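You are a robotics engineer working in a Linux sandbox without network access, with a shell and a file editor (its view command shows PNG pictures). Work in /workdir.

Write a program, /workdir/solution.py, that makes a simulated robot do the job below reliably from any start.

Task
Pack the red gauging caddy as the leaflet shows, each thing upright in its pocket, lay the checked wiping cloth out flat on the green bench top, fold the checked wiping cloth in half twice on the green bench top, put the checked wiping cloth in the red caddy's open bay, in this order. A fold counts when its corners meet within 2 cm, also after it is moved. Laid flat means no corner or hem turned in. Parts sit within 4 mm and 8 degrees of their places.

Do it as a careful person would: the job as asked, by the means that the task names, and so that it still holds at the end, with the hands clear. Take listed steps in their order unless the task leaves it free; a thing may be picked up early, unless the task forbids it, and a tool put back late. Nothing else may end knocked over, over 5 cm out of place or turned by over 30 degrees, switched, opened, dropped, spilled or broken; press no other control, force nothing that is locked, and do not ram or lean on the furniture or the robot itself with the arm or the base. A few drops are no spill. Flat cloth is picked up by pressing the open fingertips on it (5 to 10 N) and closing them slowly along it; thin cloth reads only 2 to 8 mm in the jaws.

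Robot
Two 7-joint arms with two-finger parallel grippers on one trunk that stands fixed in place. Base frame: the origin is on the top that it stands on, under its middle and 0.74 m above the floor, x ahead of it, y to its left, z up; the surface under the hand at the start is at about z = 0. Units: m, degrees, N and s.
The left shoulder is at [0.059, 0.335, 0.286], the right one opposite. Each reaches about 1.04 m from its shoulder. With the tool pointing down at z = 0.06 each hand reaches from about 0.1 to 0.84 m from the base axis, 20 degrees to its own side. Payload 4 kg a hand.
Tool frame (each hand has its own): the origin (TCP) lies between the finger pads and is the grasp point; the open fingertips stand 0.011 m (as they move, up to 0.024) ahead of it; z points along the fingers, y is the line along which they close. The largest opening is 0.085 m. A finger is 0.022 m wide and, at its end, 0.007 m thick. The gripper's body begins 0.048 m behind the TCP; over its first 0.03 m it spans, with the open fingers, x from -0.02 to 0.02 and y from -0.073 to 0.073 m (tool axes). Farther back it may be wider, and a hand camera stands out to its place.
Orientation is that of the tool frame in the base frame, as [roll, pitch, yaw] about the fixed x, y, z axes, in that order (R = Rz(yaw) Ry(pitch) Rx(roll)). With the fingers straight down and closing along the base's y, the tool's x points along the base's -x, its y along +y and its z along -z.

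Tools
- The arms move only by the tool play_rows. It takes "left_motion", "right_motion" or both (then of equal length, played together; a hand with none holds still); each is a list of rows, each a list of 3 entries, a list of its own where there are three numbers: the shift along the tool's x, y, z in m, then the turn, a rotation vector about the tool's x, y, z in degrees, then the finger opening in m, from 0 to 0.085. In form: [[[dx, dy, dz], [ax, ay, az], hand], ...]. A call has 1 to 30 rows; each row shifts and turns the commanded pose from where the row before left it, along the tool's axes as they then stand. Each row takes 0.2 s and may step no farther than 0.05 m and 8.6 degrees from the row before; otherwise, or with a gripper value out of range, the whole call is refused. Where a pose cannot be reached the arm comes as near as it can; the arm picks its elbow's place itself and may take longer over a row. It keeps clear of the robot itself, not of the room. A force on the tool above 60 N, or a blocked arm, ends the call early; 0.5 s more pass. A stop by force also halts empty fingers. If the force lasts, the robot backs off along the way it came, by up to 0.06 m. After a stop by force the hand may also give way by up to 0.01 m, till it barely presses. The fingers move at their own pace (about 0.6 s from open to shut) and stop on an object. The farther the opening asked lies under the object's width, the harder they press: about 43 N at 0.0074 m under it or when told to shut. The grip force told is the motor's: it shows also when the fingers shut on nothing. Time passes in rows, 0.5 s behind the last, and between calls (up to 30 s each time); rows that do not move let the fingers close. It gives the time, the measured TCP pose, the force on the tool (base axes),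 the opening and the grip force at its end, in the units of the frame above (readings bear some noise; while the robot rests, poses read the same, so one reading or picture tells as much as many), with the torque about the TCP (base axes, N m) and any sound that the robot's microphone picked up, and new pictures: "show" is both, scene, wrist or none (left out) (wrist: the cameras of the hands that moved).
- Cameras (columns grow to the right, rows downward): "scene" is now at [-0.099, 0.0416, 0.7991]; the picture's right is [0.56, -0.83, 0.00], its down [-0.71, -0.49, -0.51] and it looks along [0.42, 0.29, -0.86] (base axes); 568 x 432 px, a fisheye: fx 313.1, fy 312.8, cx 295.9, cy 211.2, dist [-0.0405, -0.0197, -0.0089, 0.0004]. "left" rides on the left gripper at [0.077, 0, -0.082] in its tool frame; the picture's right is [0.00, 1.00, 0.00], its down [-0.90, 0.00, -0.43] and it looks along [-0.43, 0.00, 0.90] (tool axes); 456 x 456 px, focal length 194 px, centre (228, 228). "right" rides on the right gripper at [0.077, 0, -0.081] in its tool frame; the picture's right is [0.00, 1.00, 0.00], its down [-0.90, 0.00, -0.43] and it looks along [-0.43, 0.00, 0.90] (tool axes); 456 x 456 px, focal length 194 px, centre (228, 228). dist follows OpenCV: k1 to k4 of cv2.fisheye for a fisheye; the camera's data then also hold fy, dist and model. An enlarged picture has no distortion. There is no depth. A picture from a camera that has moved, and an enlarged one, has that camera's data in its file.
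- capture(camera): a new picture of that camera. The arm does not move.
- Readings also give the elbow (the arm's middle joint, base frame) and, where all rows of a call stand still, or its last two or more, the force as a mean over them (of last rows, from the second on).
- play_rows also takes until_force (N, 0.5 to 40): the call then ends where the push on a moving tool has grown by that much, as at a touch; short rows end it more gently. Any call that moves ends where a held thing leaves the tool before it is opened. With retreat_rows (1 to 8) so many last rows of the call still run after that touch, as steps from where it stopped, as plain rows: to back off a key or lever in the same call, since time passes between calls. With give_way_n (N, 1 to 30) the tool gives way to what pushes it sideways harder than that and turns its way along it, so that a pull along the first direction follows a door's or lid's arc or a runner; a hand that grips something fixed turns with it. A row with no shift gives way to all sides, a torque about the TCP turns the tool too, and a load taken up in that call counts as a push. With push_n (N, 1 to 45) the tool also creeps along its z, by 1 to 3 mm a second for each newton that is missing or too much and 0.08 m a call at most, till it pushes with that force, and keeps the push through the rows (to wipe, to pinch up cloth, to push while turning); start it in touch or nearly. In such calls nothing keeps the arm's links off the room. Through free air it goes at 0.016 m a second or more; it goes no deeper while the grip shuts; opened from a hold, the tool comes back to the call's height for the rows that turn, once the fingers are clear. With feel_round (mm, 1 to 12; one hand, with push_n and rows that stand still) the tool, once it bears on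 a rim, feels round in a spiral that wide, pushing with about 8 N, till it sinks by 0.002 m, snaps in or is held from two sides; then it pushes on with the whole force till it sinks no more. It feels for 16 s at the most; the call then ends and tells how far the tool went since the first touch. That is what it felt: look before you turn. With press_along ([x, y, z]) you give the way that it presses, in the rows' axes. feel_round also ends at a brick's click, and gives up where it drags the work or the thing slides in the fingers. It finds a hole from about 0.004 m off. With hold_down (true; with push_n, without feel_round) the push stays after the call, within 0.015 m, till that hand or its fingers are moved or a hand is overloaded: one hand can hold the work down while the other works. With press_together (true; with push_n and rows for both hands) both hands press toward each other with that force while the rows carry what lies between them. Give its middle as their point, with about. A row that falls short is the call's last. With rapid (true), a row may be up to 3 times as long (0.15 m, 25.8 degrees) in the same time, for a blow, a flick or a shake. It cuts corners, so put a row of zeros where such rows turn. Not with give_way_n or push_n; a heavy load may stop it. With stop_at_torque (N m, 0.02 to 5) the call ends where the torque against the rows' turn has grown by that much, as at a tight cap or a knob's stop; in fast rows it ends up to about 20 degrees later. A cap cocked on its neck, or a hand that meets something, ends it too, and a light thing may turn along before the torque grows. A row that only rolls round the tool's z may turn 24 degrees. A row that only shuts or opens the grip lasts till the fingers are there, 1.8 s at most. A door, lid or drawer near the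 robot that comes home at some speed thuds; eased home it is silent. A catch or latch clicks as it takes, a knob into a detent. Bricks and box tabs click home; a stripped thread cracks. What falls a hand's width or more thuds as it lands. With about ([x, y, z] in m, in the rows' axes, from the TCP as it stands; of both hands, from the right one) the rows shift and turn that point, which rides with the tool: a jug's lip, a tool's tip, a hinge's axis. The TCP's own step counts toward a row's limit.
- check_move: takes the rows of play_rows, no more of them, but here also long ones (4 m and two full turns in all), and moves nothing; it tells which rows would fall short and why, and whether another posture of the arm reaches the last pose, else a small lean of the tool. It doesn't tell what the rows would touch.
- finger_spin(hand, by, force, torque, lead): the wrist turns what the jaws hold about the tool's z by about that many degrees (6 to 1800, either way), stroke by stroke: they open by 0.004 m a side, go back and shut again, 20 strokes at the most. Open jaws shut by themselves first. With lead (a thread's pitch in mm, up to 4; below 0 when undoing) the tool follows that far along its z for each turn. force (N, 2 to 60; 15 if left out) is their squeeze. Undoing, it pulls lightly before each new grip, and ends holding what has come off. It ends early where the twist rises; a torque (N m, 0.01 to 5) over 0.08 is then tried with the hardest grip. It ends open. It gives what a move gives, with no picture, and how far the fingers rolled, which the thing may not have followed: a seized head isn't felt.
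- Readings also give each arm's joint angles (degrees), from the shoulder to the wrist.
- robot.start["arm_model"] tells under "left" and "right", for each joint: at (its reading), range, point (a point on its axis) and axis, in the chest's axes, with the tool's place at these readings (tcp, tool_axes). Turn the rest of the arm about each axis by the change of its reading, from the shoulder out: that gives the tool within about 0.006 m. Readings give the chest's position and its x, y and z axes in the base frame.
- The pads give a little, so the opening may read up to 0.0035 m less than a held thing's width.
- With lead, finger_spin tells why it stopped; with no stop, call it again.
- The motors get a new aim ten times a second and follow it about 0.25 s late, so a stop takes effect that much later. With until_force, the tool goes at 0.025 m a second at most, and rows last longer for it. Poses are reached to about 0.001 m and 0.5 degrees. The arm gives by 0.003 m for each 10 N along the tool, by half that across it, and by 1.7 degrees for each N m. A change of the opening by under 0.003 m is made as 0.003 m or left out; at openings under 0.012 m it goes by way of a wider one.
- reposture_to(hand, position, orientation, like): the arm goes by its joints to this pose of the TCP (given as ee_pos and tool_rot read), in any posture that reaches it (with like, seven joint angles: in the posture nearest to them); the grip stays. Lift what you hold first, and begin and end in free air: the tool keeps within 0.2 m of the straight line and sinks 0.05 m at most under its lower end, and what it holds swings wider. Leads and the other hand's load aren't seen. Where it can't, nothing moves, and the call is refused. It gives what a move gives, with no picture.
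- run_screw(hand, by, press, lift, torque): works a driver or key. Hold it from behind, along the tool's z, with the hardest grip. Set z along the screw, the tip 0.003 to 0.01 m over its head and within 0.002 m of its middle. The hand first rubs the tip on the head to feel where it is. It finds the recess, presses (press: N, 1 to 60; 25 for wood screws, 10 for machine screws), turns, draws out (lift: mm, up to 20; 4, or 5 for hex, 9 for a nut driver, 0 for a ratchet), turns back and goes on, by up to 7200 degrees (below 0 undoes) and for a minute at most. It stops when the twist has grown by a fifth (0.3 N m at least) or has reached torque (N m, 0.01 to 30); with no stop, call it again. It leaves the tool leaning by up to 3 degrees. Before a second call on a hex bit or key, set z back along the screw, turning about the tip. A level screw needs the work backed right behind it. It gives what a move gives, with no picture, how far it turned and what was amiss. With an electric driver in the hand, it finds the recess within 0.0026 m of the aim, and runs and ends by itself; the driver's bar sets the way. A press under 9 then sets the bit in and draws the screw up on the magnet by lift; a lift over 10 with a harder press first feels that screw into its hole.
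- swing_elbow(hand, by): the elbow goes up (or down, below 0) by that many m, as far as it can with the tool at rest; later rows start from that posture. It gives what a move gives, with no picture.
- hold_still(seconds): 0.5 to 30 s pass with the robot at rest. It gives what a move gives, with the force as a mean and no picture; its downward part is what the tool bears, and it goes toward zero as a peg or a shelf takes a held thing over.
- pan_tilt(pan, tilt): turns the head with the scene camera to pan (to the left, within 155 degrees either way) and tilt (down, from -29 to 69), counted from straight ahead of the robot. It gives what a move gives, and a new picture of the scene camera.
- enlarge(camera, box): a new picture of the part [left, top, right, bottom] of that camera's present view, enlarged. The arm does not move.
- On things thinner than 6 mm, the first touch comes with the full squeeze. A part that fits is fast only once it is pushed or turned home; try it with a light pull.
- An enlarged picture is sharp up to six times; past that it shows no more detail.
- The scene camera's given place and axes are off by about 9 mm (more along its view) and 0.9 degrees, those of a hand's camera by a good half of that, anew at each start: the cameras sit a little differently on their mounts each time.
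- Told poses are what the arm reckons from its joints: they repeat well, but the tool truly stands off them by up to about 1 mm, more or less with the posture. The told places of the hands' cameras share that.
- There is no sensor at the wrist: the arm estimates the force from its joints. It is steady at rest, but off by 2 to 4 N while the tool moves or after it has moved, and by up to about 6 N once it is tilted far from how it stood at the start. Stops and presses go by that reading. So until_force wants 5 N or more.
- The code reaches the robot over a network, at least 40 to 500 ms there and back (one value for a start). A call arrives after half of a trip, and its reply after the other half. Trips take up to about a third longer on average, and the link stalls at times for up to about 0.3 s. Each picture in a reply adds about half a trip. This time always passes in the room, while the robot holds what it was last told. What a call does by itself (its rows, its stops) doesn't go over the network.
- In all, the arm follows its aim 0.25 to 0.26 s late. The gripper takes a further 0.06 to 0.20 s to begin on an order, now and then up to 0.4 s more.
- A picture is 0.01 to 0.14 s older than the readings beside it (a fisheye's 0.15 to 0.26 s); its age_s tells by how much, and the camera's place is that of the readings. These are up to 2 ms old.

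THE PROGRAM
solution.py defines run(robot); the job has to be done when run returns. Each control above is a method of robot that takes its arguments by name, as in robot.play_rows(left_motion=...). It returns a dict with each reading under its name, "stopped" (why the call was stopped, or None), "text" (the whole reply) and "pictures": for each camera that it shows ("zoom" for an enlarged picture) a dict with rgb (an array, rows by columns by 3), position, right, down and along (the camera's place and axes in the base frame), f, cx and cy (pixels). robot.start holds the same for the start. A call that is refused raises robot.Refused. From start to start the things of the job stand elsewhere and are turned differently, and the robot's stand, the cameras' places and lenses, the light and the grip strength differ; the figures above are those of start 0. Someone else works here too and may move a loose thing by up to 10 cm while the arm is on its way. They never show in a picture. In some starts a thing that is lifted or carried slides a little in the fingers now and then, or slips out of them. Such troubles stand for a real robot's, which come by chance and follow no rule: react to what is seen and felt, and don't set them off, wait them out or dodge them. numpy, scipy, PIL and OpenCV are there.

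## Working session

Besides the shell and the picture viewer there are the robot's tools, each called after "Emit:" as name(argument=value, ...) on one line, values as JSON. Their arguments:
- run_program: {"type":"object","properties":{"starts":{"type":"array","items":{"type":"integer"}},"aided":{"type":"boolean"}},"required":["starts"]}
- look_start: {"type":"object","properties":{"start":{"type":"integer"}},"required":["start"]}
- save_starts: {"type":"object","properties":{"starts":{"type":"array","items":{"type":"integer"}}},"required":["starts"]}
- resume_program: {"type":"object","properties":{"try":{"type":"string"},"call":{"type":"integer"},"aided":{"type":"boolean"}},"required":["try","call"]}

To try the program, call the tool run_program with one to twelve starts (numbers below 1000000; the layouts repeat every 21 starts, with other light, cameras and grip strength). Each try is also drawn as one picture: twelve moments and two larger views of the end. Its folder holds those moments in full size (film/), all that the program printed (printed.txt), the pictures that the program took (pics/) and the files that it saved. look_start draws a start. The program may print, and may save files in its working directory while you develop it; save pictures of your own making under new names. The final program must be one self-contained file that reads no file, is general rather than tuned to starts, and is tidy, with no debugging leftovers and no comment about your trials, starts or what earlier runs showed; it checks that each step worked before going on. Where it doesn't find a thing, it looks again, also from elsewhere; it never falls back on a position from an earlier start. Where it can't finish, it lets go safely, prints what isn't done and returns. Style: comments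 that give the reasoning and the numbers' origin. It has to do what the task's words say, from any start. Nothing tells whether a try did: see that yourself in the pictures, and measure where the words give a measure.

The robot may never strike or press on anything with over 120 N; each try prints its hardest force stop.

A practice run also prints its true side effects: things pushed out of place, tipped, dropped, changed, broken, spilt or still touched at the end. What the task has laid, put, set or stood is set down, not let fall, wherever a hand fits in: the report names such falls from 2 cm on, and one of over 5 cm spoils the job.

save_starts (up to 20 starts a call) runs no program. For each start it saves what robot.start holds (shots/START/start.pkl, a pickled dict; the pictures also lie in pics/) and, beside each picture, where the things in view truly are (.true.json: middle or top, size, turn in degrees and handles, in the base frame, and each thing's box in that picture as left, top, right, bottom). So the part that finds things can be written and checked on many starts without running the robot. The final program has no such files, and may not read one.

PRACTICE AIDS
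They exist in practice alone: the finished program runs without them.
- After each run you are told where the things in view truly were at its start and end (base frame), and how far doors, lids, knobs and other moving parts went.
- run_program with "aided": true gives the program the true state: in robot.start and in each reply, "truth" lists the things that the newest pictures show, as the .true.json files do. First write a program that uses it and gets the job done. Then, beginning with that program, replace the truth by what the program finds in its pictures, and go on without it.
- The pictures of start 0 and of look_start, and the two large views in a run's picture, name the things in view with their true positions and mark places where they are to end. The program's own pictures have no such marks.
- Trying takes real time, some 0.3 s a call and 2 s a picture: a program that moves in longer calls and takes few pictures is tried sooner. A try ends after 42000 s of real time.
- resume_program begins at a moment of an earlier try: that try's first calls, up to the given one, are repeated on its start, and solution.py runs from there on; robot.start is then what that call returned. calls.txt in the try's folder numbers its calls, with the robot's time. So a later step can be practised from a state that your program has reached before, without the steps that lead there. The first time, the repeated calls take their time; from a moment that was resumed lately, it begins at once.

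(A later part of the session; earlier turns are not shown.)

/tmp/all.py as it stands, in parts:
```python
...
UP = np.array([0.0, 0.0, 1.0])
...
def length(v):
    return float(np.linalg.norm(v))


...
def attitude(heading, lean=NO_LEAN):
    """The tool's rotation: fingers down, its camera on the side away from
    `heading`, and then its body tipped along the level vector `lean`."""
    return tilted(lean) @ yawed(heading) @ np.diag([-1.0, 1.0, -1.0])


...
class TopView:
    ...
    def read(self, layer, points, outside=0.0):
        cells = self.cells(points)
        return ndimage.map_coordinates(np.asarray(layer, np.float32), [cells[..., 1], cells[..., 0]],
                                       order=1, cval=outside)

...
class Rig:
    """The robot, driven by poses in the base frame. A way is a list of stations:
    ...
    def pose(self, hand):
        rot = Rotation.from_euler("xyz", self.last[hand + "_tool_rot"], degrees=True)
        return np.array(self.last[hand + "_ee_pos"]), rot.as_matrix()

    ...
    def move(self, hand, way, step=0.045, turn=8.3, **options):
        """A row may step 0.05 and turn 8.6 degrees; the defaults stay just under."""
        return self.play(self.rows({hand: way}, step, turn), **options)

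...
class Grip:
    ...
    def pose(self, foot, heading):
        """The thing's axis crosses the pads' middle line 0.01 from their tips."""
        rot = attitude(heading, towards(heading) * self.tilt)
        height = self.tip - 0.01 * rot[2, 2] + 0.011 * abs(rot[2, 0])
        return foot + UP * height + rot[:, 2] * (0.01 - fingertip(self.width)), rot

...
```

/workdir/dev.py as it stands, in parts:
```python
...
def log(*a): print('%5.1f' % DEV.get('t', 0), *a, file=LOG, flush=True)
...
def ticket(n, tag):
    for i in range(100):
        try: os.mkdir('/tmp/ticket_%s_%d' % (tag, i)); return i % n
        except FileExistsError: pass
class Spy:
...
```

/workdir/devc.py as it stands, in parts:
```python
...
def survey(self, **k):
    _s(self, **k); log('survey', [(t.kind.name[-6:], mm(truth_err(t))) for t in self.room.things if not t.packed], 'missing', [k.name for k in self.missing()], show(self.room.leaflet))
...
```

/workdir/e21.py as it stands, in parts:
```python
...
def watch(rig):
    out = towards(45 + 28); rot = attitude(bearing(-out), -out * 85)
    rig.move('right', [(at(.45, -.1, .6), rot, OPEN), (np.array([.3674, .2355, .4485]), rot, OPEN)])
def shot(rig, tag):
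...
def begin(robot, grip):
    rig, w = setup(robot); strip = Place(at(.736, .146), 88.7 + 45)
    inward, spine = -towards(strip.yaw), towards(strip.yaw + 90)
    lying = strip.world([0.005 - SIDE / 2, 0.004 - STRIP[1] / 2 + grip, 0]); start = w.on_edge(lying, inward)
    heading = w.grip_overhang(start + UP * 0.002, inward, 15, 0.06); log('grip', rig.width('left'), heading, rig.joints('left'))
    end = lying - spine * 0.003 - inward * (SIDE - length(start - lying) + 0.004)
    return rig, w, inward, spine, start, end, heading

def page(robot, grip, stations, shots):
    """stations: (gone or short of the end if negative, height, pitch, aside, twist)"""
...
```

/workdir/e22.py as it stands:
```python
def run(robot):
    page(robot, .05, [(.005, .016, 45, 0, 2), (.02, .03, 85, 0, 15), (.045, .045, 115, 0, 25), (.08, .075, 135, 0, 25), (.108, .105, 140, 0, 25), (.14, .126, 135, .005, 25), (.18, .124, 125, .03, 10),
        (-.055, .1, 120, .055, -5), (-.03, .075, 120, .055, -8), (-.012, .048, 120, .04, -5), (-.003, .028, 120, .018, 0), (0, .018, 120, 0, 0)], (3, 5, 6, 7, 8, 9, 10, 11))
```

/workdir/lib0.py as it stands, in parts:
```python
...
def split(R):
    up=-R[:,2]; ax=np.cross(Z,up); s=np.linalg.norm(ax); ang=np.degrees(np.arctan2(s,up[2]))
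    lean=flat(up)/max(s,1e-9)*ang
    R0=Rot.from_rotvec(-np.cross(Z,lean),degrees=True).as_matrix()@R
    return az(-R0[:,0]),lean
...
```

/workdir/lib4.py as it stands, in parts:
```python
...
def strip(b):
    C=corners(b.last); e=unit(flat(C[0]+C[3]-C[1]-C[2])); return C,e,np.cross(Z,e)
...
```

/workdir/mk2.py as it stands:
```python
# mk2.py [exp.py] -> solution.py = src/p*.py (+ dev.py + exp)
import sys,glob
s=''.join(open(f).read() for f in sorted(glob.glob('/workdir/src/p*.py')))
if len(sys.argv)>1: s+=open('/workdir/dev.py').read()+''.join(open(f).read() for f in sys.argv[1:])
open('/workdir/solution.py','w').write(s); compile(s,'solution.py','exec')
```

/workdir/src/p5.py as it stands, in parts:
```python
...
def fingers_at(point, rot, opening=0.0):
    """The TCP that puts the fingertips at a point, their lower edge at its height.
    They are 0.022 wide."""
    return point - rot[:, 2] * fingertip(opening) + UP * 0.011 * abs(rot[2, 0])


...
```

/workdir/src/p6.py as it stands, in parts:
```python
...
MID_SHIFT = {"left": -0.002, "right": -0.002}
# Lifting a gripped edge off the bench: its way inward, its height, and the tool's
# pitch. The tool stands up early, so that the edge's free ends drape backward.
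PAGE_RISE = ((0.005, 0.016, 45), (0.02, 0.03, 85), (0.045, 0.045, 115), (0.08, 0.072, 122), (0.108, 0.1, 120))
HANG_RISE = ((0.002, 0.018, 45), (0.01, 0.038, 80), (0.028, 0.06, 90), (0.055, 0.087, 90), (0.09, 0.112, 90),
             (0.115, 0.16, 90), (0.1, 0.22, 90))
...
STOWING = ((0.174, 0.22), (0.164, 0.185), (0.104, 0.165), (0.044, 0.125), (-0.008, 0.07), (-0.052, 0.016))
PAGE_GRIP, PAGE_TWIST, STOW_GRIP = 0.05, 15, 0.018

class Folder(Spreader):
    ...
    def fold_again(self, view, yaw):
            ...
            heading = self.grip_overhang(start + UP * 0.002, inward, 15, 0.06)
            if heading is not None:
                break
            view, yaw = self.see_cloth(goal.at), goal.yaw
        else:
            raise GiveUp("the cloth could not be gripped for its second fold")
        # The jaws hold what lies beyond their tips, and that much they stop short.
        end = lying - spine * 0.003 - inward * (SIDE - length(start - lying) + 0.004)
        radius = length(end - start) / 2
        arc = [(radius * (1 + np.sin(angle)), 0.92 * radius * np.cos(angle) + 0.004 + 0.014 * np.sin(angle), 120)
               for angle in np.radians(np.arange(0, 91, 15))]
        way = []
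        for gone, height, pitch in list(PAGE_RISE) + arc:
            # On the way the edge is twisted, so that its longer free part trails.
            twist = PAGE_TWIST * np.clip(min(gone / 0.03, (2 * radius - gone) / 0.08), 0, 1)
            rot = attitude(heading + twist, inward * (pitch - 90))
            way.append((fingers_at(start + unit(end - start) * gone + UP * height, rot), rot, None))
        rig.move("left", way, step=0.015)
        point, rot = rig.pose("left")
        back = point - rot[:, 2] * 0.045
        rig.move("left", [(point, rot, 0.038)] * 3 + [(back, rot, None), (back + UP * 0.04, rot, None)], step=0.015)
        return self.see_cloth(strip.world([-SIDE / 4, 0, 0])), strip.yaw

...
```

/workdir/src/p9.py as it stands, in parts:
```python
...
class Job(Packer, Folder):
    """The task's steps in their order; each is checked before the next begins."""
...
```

View /workdir/runs/040_start121/strip.png

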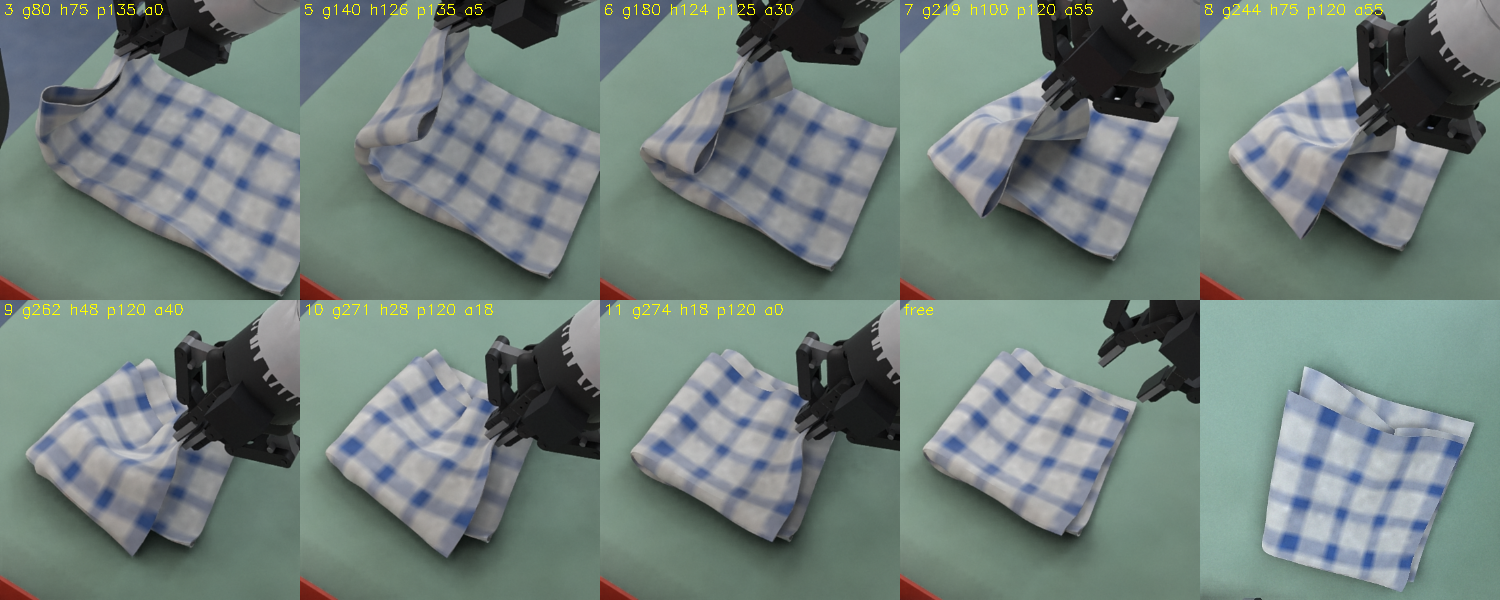

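```bash
cd /workdir
cat > t33.py <<'E'
# F2 outcome against where the strip's true corners lay in the fitted rectangle
import re,glob,numpy as np,sys
np.set_printoptions(precision=1,suppress=True,linewidth=200)
def cs(l): return np.array([[int(k) for k in m] for m in re.findall(r'(-?\d+),(-?\d+),(-?\d+)',l)[-4:]],float)
X=[];Y=[]
for run in sorted(sum((glob.glob('runs/%s_*'%b) for b in sys.argv[1:]),[])):
    try: L=open(run+'/log.txt').read(); L=L[L.index('== fold_again'):L.index('== stow')].split('\n')
    except: continue
    r=np.array([[int(k) for k in m] for m in re.findall(r'(-?\d+),(-?\d+)',[l for l in L if 'true in rect' in l][-1].split('rect')[-1])],float)
    c=cs([l for l in L if 'CL seen' in l][-1]); c=c[:,:2]@np.array([[0,-1],[1,0]]).T
    if np.ptp(c,axis=0).max()>22: continue
    out=(c[0]+c[3]-c[1]-c[2])/2; X.append(r.ravel()); Y.append(out); print(run[5:],r[:,0],r[:,1],out)
X=np.array(X);Y=np.array(Y); print(X.mean(0),X.std(0),Y.mean(0),Y.std(0))
for n,f,k in (('b|y3-y2',X[:,7]-X[:,5],1),('b|pairs',(X[:,1]+X[:,7]-X[:,3]-X[:,5])/2,1),('a|x3+x2',X[:,6]+X[:,4],0),('a|pairs',(X[:,0]+X[:,2]+X[:,6]+X[:,4])/2,0)):
    p=np.polyfit(f,Y[:,k],1); print(n,p,'f sd %.1f'%f.std(),'resid %.1f'%(Y[:,k]-np.polyval(p,f)).std())
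E
python t33.py 030 035 036
```

```text
030_start101 [ 162. -147. -156.  158.] [-62. -75. -79. -75.] [ 1.5 -6. ]
030_start102 [ 161. -150. -154.  160.] [-69. -74. -80. -74.] [ 4.5 -4.5]
030_start88 [ 166. -147. -153.  162.] [-70. -76. -82. -71.] [ 6.5 -8. ]
030_start96 [ 162. -148. -154.  160.] [-68. -77. -81. -73.] [ 8. -3.]
030_start97 [ 161. -149. -155.  160.] [-67. -75. -78. -74.] [ 5.5 -5. ]
030_start98 [ 161. -149. -152.  160.] [-69. -75. -80. -74.] [ 3.5 -1. ]
030_start99 [ 161. -149. -154.  161.] [-72. -77. -80. -74.] [ 4.5 -1. ]
035_start103 [ 159. -151. -154.  160.] [-67. -76. -81. -74.] [ 0. -6.]
035_start104 [ 161. -148. -153.  163.] [-68. -74. -81. -71.] [  8.5 -10. ]
035_start105 [ 159. -151. -155.  162.] [-67. -73. -82. -73.] [ 3.5 -4.5]
035_start106 [ 160. -148. -154.  162.] [-67. -76. -81. -72.] [ 3.5 -8. ]
035_start107 [ 162. -147. -151.  161.] [-67. -74. -81. -75.] [ 9.  -1.5]
035_start110 [ 164. -145. -152.  161.] [-68. -76. -81. -76.] [ 9.  -4.5]
035_start111 [ 162. -149. -157.  158.] [-68. -72. -77. -75.] [ 2.5 -1.5]
035_start112 [ 160. -150. -153.  153.] [-69. -75. -82. -75.] [ 1.  -1.5]
035_start113 [ 160. -149. -154.  160.] [-70. -74. -81. -75.] [ 3.5 -3. ]
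035_start114 [ 160. -148. -154.  162.] [-69. -75. -81. -73.] [ 8.  -5.5]
036_start115 [ 162. -148. -154.  160.] [-69. -74. -83. -75.] [ 6.5 -1. ]
036_start116 [ 159. -151. -155.  159.] [-66. -75. -80. -74.] [-1.5 -5. ]
036_start117 [ 159. -150. -157.  158.] [-66. -72. -79. -73.] [-1. -5.]
036_start118 [ 158. -151. -156.  159.] [-70. -74. -82. -73.] [ 8.5 -5.5]
036_start119 [ 158. -155. -154.  164.] [-73. -74. -81. -72.] [11.5 -3.5]
036_start120 [ 162. -149. -151.  161.] [-66. -76. -82. -70.] [ 5.5 -6. ]
036_start121 [ 160. -146. -151.  163.] [-64. -73. -80. -70.] [ 5.  -8.5]
036_start122 [ 160. -150. -153.  161.] [-66. -71. -81. -73.] [ 1. -6.]
036_start124 [ 159. -136. -156.  160.] [-69. -56. -80. -76.] [5.  6.5]
036_start125 [ 159. -150. -154.  160.] [-66. -69. -79. -72.] [ 0. -3.]
[ 160.6  -67.9 -148.6  -73.6 -153.9  -80.6  160.3  -73.4] [1.8 2.2 3.1 3.9 1.6 1.3 2.1 1.6] [ 4.6 -4.1] [3.4 3.2]
b|y3-y2 [-0.8  1.4] f sd 2.3 resid 2.6
b|pairs [-1.  2.] f sd 2.7 resid 1.8
a|x3+x2 [0.6 0.7] f sd 3.1 resid 2.8
a|pairs [ 0.6 -1. ] f sd 2.7 resid 3.0
```

```bash
cd /workdir && sed -i "s/rig.move('right', \[(at(.45, -.1, .6), rot, OPEN), (np.array(\[.3674, .2355, .4485\]), rot, OPEN)\])/rig.move('right', [(np.array([.38, .2, .52]), rot, OPEN)])/; s/length(start - lying) + 0.004)/length(start - lying) + 0.002)/" e21.py && cat > e22.py <<'E'
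def run(robot):
    page(robot, .05, [(.005, .016, 45, 0, 2), (.02, .03, 85, 0, 15), (.045, .045, 115, 0, 25), (.08, .075, 135, 0, 25), (.108, .105, 140, 0, 25), (.14, .126, 135, 0, 25), (.18, .126, 125, .01, 12),
        (-.052, .106, 120, .03, 0), (-.024, .078, 120, .036, -4), (-.008, .05, 120, .02, 0), (-.001, .03, 120, .004, 0), (0, .018, 120, -.003, 0)], (4, 5, 6, 7, 8, 9, 10, 11))
E
python mk2.py e21.py e22.py
```

```text
(no output)
```

Emit:
resume_program(try="036_start121", call=126, aided=true)

```text
start 121: the program ran to its end; ended at 257 s after 27 calls; force stops 0; side effects: none; picture: runs/041_start121/film.png
truly, at the start (base frame, m): dip bottle middle [0.032, 0.205, 0.048], turned -151.0 degrees; dip bottle middle [0.232, -0.05, 0.048], turned 80.0 degrees; dip tape middle [0.14, 0.284, 0.032], turned 1.0 degrees; water paste tub middle [0.085, 0.143, 0.026], turned -55.0 degrees; fuel paste tub middle [0.266, 0.14, 0.029], turned -77.0 degrees; dip weight middle [0.294, 0.071, 0.044], turned -30.0 degrees; safety torch middle [0.217, -0.158, 0.048], turned -101.0 degrees; cased thermometer middle [0.117, -0.018, 0.072], turned -135.0 degrees; checked wiping cloth middle [0.501, 0.638, 0.004], its own corners [[0.462, 0.682, 0.002], [0.283, 0.6, 0.014], [0.59, 0.621, 0.002], [0.714, 0.664, 0.001]], 69% lying open; green bench top top [0.403, 0.304, 0.0], turned -135.0 degrees; red caddy's open bay top [0.218, 0.425, 0.004], turned -135.0 degrees; leaflet middle [0.572, 0.194, 0.133], turned -123.0 degrees; gauging caddy middle [0.269, 0.375, 0.019], turned -135.0 degrees
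truly, at the end (base frame, m): dip bottle middle [0.032, 0.205, 0.048], turned -151.0 degrees; dip bottle middle [0.232, -0.05, 0.048], turned 80.0 degrees; dip tape middle [0.14, 0.284, 0.032], turned 1.0 degrees; water paste tub middle [0.085, 0.143, 0.026], turned -55.0 degrees; fuel paste tub middle [0.266, 0.14, 0.029], turned -77.0 degrees; dip weight middle [0.294, 0.071, 0.044], turned -30.0 degrees; safety torch middle [0.217, -0.158, 0.048], turned -101.0 degrees; cased thermometer middle [0.117, -0.018, 0.072], turned -135.0 degrees; checked wiping cloth middle [0.474, 0.565, 0.006], its own corners [[0.575, 0.558, 0.016], [0.573, 0.574, 0.001], [0.585, 0.575, 0.005], [0.579, 0.552, 0.001]], 27% lying open; green bench top top [0.403, 0.304, 0.0], turned -135.0 degrees; red caddy's open bay top [0.218, 0.425, 0.004], turned -135.0 degrees; gauging caddy middle [0.269, 0.375, 0.019], turned -135.0 degrees; leaflet middle [0.572, 0.194, 0.133], turned -123.0 degrees
```

```bash
cd /workdir; cat runs/041_start121/log.txt
```

```text
230.7 grip 0.0029 -136.30000000000004 [-88.1  88.8  -8.6  43.7 -41.9 105.   51.8]
233.6    #5 right  383.2,198.3,523.1 w 85.1 F [ 1.6 -3.   2.4] stopped in row 6 (right hand): the arm was blocked (upper arm on somet
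249.9 joints [  6.7  60.9  33.5  73.7  -2.9  65.4 -27.3]
256.6 END a [  2.7 -10.1  -2.3   9.7] b [-6.9  3.  12.2 -8.3] z [16.  1.  5.  1.] max 24 top 0.025
```

View /workdir/runs/041_start121/strip.png

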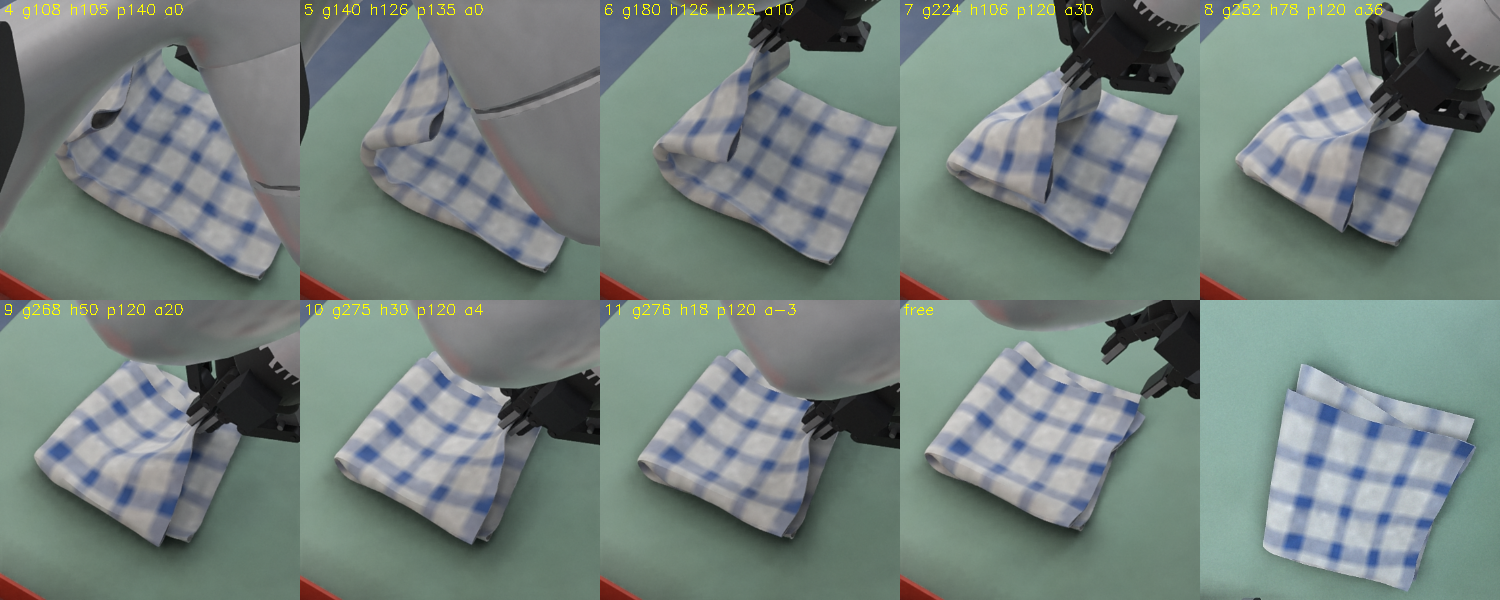

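```bash
cd /workdir && sed -i "s/rig.move('right', \[(np.array(\[.38, .2, .52\]), rot, OPEN)\])/rig.move('right', [(at(.42, -.1, .5), rot, OPEN)])/; s/length(start - lying) + 0.002)/length(start - lying) + 0.004)/" e21.py && cat > e22.py <<'E'
def run(robot):
    page(robot, .03, [(.005, .016, 45, 0, 2), (.02, .03, 85, 0, 15), (.045, .045, 115, 0, 25), (.08, .075, 135, 0, 25), (.108, .105, 140, 0, 25), (.14, .126, 135, 0, 25), (.18, .128, 125, .015, 12),
        (-.052, .108, 120, .042, 0), (-.024, .08, 120, .045, -4), (-.008, .052, 120, .022, 0), (-.001, .032, 120, .005, 0), (0, .018, 120, 0, 0)], (4, 5, 6, 7, 8, 9, 10, 11))
E
python mk2.py e21.py e22.py
```

```text
(no output)
```

Emit:
resume_program(try="036_start121", call=126, aided=true)

```text
start 121: the program ran to its end; ended at 258 s after 27 calls; force stops 0; side effects: none; picture: runs/042_start121/film.png
truly, at the start (base frame, m): dip bottle middle [0.032, 0.205, 0.048], turned -151.0 degrees; dip bottle middle [0.232, -0.05, 0.048], turned 80.0 degrees; dip tape middle [0.14, 0.284, 0.032], turned 1.0 degrees; water paste tub middle [0.085, 0.143, 0.026], turned -55.0 degrees; fuel paste tub middle [0.266, 0.14, 0.029], turned -77.0 degrees; dip weight middle [0.294, 0.071, 0.044], turned -30.0 degrees; safety torch middle [0.217, -0.158, 0.048], turned -101.0 degrees; cased thermometer middle [0.117, -0.018, 0.072], turned -135.0 degrees; checked wiping cloth middle [0.501, 0.638, 0.004], its own corners [[0.462, 0.682, 0.002], [0.283, 0.6, 0.014], [0.59, 0.621, 0.002], [0.714, 0.664, 0.001]], 69% lying open; green bench top top [0.403, 0.304, 0.0], turned -135.0 degrees; red caddy's open bay top [0.218, 0.425, 0.004], turned -135.0 degrees; leaflet middle [0.572, 0.194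, 0.133], turned -123.0 degrees; gauging caddy middle [0.269, 0.375, 0.019], turned -135.0 degrees
truly, at the end (base frame, m): dip bottle middle [0.032, 0.205, 0.048], turned -151.0 degrees; dip bottle middle [0.232, -0.05, 0.048], turned 80.0 degrees; dip tape middle [0.14, 0.284, 0.032], turned 1.0 degrees; water paste tub middle [0.085, 0.143, 0.026], turned -55.0 degrees; fuel paste tub middle [0.266, 0.14, 0.029], turned -77.0 degrees; dip weight middle [0.294, 0.071, 0.044], turned -30.0 degrees; safety torch middle [0.217, -0.158, 0.048], turned -101.0 degrees; cased thermometer middle [0.117, -0.018, 0.072], turned -135.0 degrees; checked wiping cloth middle [0.476, 0.573, 0.008], its own corners [[0.571, 0.552, 0.01], [0.575, 0.56, 0.001], [0.586, 0.561, 0.008], [0.576, 0.556, 0.008]], 26% lying open; green bench top top [0.403, 0.304, 0.0], turned -135.0 degrees; red caddy's open bay top [0.218, 0.425, 0.004], turned -135.0 degrees; gauging caddy middle [0.269, 0.375, 0.019], turned -135.0 degrees; leaflet middle [0.572, 0.194, 0.133], turned -123.0 degrees
```

```bash
cd /workdir; cat runs/042_start121/log.txt
```

```text
230.7 grip 0.0029 -136.30000000000004 [-85.9  90.9  -6.1  37.5 -46.  107.8  48.8]
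251.2 joints [  2.8  61.7  29.1  69.2   0.8  68.  -29. ]
257.1 END a [-0.5 -3.4  3.7  0.2] b [-8.   0.5  9.  -1.6] z [10.  1.  8.  8.] max 18 top 0.041
```

View /workdir/runs/042_start121/strip.png

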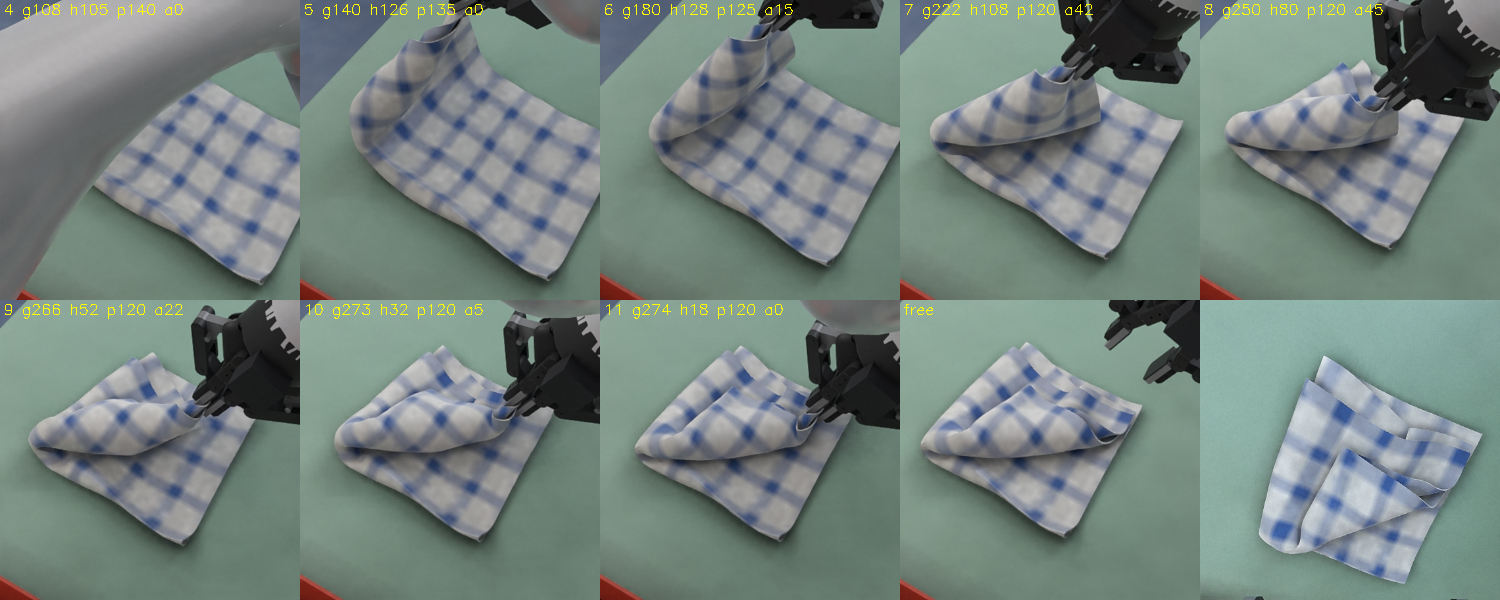

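```bash
cd /workdir && cat > e22.py <<'E'
def run(robot):
    page(robot, .05, [(.005, .016, 45, 0, 2), (.02, .03, 85, 0, 15), (.045, .045, 115, 0, 25), (.08, .075, 135, 0, 25), (.108, .105, 140, 0, 25), (.14, .122, 135, 0, 25), (.175, .12, 125, .008, 12),
        (-.062, .1, 120, .024, 0), (-.034, .075, 120, .03, -4), (-.014, .05, 120, .014, 0), (-.004, .03, 120, .002, 0), (0, .018, 120, 0, 0)], (4, 5, 6, 7, 8, 9, 10, 11))
E
python mk2.py e21.py e22.py
```

```text
(no output)
```

Emit:
resume_program(try="036_start121", call=126, aided=true)

```text
start 121: the program ran to its end; ended at 257 s after 27 calls; force stops 0; side effects: none; picture: runs/043_start121/film.png
truly, at the start (base frame, m): dip bottle middle [0.032, 0.205, 0.048], turned -151.0 degrees; dip bottle middle [0.232, -0.05, 0.048], turned 80.0 degrees; dip tape middle [0.14, 0.284, 0.032], turned 1.0 degrees; water paste tub middle [0.085, 0.143, 0.026], turned -55.0 degrees; fuel paste tub middle [0.266, 0.14, 0.029], turned -77.0 degrees; dip weight middle [0.294, 0.071, 0.044], turned -30.0 degrees; safety torch middle [0.217, -0.158, 0.048], turned -101.0 degrees; cased thermometer middle [0.117, -0.018, 0.072], turned -135.0 degrees; checked wiping cloth middle [0.501, 0.638, 0.004], its own corners [[0.462, 0.682, 0.002], [0.283, 0.6, 0.014], [0.59, 0.621, 0.002], [0.714, 0.664, 0.001]], 69% lying open; green bench top top [0.403, 0.304, 0.0], turned -135.0 degrees; red caddy's open bay top [0.218, 0.425, 0.004], turned -135.0 degrees; leaflet middle [0.572, 0.194, 0.133], turned -123.0 degrees; gauging caddy middle [0.269, 0.375, 0.019], turned -135.0 degrees
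truly, at the end (base frame, m): dip bottle middle [0.032, 0.205, 0.048], turned -151.0 degrees; dip bottle middle [0.232, -0.05, 0.048], turned 80.0 degrees; dip tape middle [0.14, 0.284, 0.032], turned 1.0 degrees; water paste tub middle [0.085, 0.143, 0.026], turned -55.0 degrees; fuel paste tub middle [0.266, 0.14, 0.029], turned -77.0 degrees; dip weight middle [0.294, 0.071, 0.044], turned -30.0 degrees; safety torch middle [0.217, -0.158, 0.048], turned -101.0 degrees; cased thermometer middle [0.117, -0.018, 0.072], turned -135.0 degrees; checked wiping cloth middle [0.47, 0.566, 0.006], its own corners [[0.571, 0.558, 0.008], [0.572, 0.568, 0.001], [0.583, 0.569, 0.004], [0.577, 0.556, 0.005]], 28% lying open; green bench top top [0.403, 0.304, 0.0], turned -135.0 degrees; red caddy's open bay top [0.218, 0.425, 0.004], turned -135.0 degrees; gauging caddy middle [0.269, 0.375, 0.019], turned -135.0 degrees; leaflet middle [0.572, 0.194, 0.133], turned -123.0 degrees
```

```bash
cd /workdir; cat runs/043_start121/log.txt
```

```text
230.5 grip 0.0029 -136.30000000000004 [-88.1  88.6  -8.6  43.9 -41.9 104.9  51.9]
251.1 joints [  2.8  59.2  24.9  73.9   5.3  65.5 -32.9]
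256.6 END a [-0.  -6.4  0.7  5.7] b [-6.7  1.1  9.5 -3.9] z [8. 1. 4. 5.] max 17 top 0.029
```

View /workdir/runs/043_start121/strip.png

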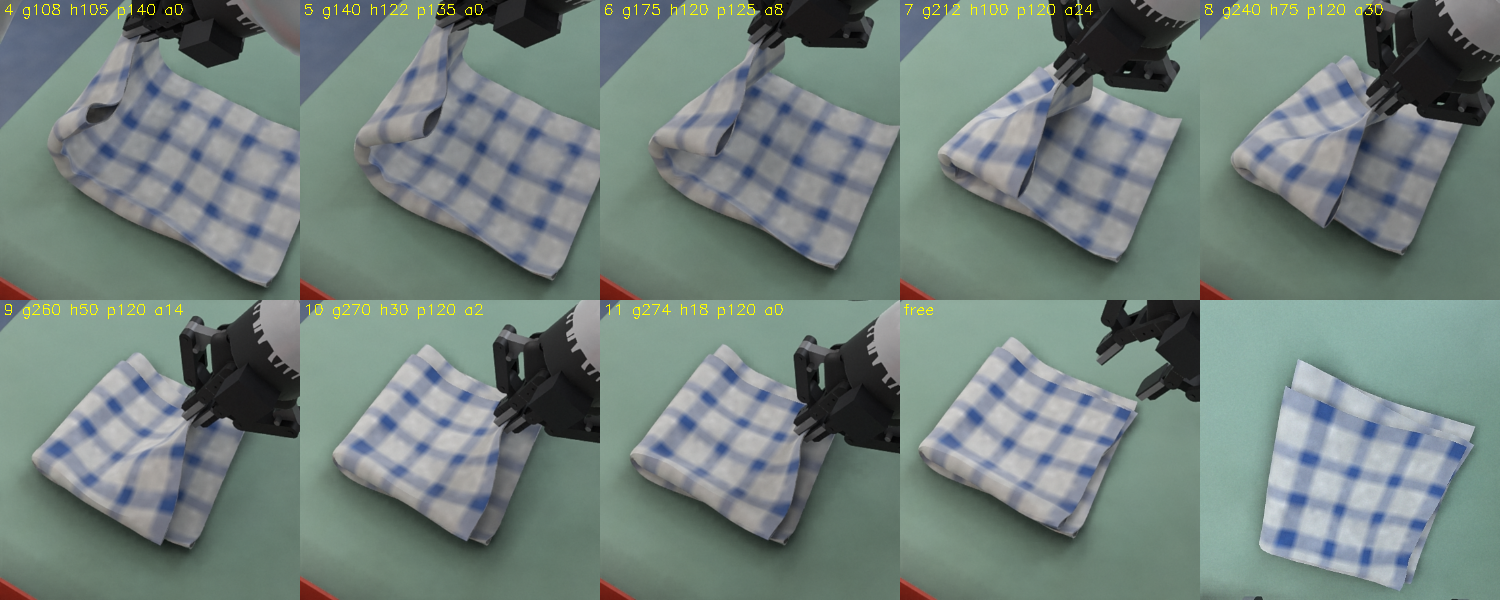

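```bash
cd /workdir && cp -r src src_036 && python - <<'E'
s=open('src/p6.py').read()
a=s.index('# Lifting a gripped edge off the bench'); b=s.index('HANG_RISE =')
s=s[:a]+'''# The second fold: the share of the way, the height, the tool's pitch and twist, and a
# shift toward the first crease. Pitch and twist make the gripped edge's long free end
# flop forward; the shift lands that end outside the crease, so it cannot tuck under.
PAGE_TURN = ((0.02, 0.016, 45, 2, 0), (0.07, 0.03, 85, 15, 0), (0.165, 0.045, 115, 25, 0), (0.29, 0.075, 135, 25, 0),
             (0.395, 0.105, 140, 25, 0), (0.51, 0.122, 135, 25, 0), (0.64, 0.12, 125, 12, 0.008),
             (0.775, 0.1, 120, 0, 0.024), (0.875, 0.075, 120, -4, 0.03), (0.95, 0.05, 120, 0, 0.014),
             (0.985, 0.03, 120, 0, 0.002), (1, 0.018, 120, 0, 0))
# Lifting the packet off the bench by an edge: its way inward, its height, and the tool's pitch.
'''+s[b:]
s=s.replace('PAGE_GRIP, PAGE_TWIST, STOW_GRIP = 0.05, 15, 0.018','PAGE_GRIP, STOW_GRIP = 0.05, 0.018')
a=s.index('        radius = length(end - start) / 2'); b=s.index('        rig.move("left", way, step=0.015)\n        point, rot = rig.pose("left")\n        back')
s=s[:a]+'''        way = []
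        for share, height, pitch, twist, aside in PAGE_TURN:
            rot = attitude(heading + twist, inward * (pitch - 90))
            way.append((fingers_at(start + (end - start) * share + spine * aside + UP * height, rot), rot, None))
'''+s[b:]
open('src/p6.py','w').write(s)
E
cat > x4.py <<'E'
def run(robot):
    global PAGE_TURN
    v = ticket(12, 'x44'); k = (.7, 1, 1.25)[v % 3]
    log('VAR', v, 'aside x', k)
    PAGE_TURN = tuple(s[:4] + (s[4] * k,) for s in PAGE_TURN)
    rig = DEV['rig'] = Rig(Spy(robot)); w = DEV['worker'] = Job(rig)
    w.pack = lambda: w.survey(first=True)
    for part in (w.do, w.finish):
        try: part()
        except GiveUp as e: log('GIVEUP', e)
        except Exception: log(traceback.format_exc())
    log('TODO', w.to_do, 'real', time.time() - T0)
E
python mk2.py devc.py x4.py; cat fake.py | head -30; grep -n "def hand_balls" -A22 src/p*.py
```

```text
# dry run of the cloth code on a kinematic fake with a drawn cloth
import sys,os
os.makedirs('/tmp/fk',exist_ok=True); src=open('/workdir/solution.py').read(); os.chdir('/tmp/fk'); exec(src)
class Fake:
    class Refused(Exception): pass
    def __init__(s):
        s.P={'left':[np.array([.43,.55,.25]),attitude(230)],'right':[np.array([.3,-.15,.5]),attitude(217)]}; s.w={'left':.085,'right':.085}; s.t=0
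        s.cloth=Place(np.array([.78,.09,0])@BM,68); s.size=SHEET; s.start=s.reply()
    def reply(s,**k):
        r={'t':s.t,'stopped':None}
        for h,(p,R) in s.P.items(): r.update({h+'_ee_pos':p.tolist(),h+'_tool_rot':Rotation.from_matrix(R).as_euler('xyz',degrees=True).tolist(),h+'_grip_width':max(s.w[h],.0025),h+'_ft_force':[0,0,0],h+'_joint angles':[0]*7})
        c=s.cloth.world(CORNERS*[*s.size,0]/2)
        r['truth']=[{'name':'cloth','own_corners':c.tolist(),'lies_open':1,'top_z':0}]; r.update(k); return r
    def play_rows(s,left_motion=None,right_motion=None,**k):
        for h,rows in(('left',left_motion),('right',right_motion)):
            if rows is None: continue
            assert 0<len(rows)<=30; json.dumps(rows); json.dumps(k)
            for sh,tu,op in rows:
                assert length(sh)<=.05 and length(tu)<=8.6 and 0<=op<=.085,(sh,tu,op)
                p,R=s.P[h]; q=p+R@sh; Q=R@Rotation.from_rotvec(tu,degrees=True).as_matrix()
                if k.get('push_n')==7:
                    a=wrap(heading_and_lean(Q)[0]-heading_and_lean(R)[0])*(.65 if s.size==SHEET else .97); s.cloth=Place(flat(q)+yawed(a)@flat(s.cloth.at-p),s.cloth.yaw+a)
                if 'until_force' in k: q[2]=max(q[2],fingers_at(UP*.001,Q,op)[2])
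                d=wrist_distance(h,q,Q); wt=wrist_turn(h,q,heading_and_lean(Q)[0])
                if not .25<d<.715 or not 15<wt<345: print('REACH',DEV.get('tag'),h,uvz(q),'%.3f'%d,'%.0f'%wt)
                s.P[h]=[q,Q]; s.w[h]=op
            s.t+=.2*len(rows)/(2 if left_motion and right_motion else 1)
        if left_motion and right_motion and left_motion[-1][2]>0:
            a,b=(flat(s.P[h][0]+s.P[h][1][:,2]*.024) for h in HANDS); y=bearing(a-b); s.cloth=Place((a+b)/2-towards(y+90)*.07,y); s.size=STRIP
        if left_motion and left_motion[0][2]==.038 and DEV['tag']=='fold_again': s.cloth=Place(s.cloth.world([-SIDE/4,0,0]),s.cloth.yaw); s.size=PACKET
src/p3.py:13:def hand_balls(opening):
src/p3.py-14-    """Balls (x, y, z, radius) in the tool's axes that outline the hand."""
src/p3.py-15-    tip, inner = fingertip(opening), opening / 2
src/p3.py-16-    knuckle = 0.03 + 0.365 * opening
src/p3.py-17-    balls = [(0, 0, -0.07, 0.024), (0, 0, -0.105, 0.04), (0.05, 0, -0.11, 0.025), (0.085, 0, -0.092, 0.03)]
src/p3.py-18-    balls += [(0, 0, -back, 0.048) for back in (0.14, 0.18, 0.22, 0.265, 0.31)]
src/p3.py-19-    for side in (-1, 1):
src/p3.py-20-        for back, thick in ((0, 0.008), (0.012, 0.014), (0.024, 0.014), (0.036, 0.016)):
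src/p3.py-21-            balls += [(x, side * y, tip - back, 0) for x in (-0.011, 0, 0.011) for y in (inner, inner + thick)]
src/p3.py-22-        for back in (0.05, 0.065, 0.08):
src/p3.py-23-            balls += [(x, side * knuckle, tip - back, 0.012) for x in (-0.004, 0.004)]
src/p3.py-24-            balls += [(x, side * knuckle / 2, tip - back - 0.005, 0.012) for x in (-0.008, 0.008)]
src/p3.py-25-    return np.array(balls)
src/p3.py-26-
src/p3.py-27-
src/p3.py-28-def crowding(hand, point):
src/p3.py-29-    """How far the straight arm to a point comes within 0.15 of the head's pole."""
src/p3.py-30-    start, line = flat(SHOULDER[hand]), flat(point - SHOULDER[hand])
src/p3.py-31-    nearest = start + line * np.clip((POLE_AXIS - start) @ line / (line @ line), 0, 1)
src/p3.py-32-    return max(0.0, 0.15 - length(nearest - POLE_AXIS))
src/p3.py-33-
src/p3.py-34-
src/p3.py-35-def outside(*gaps):
```

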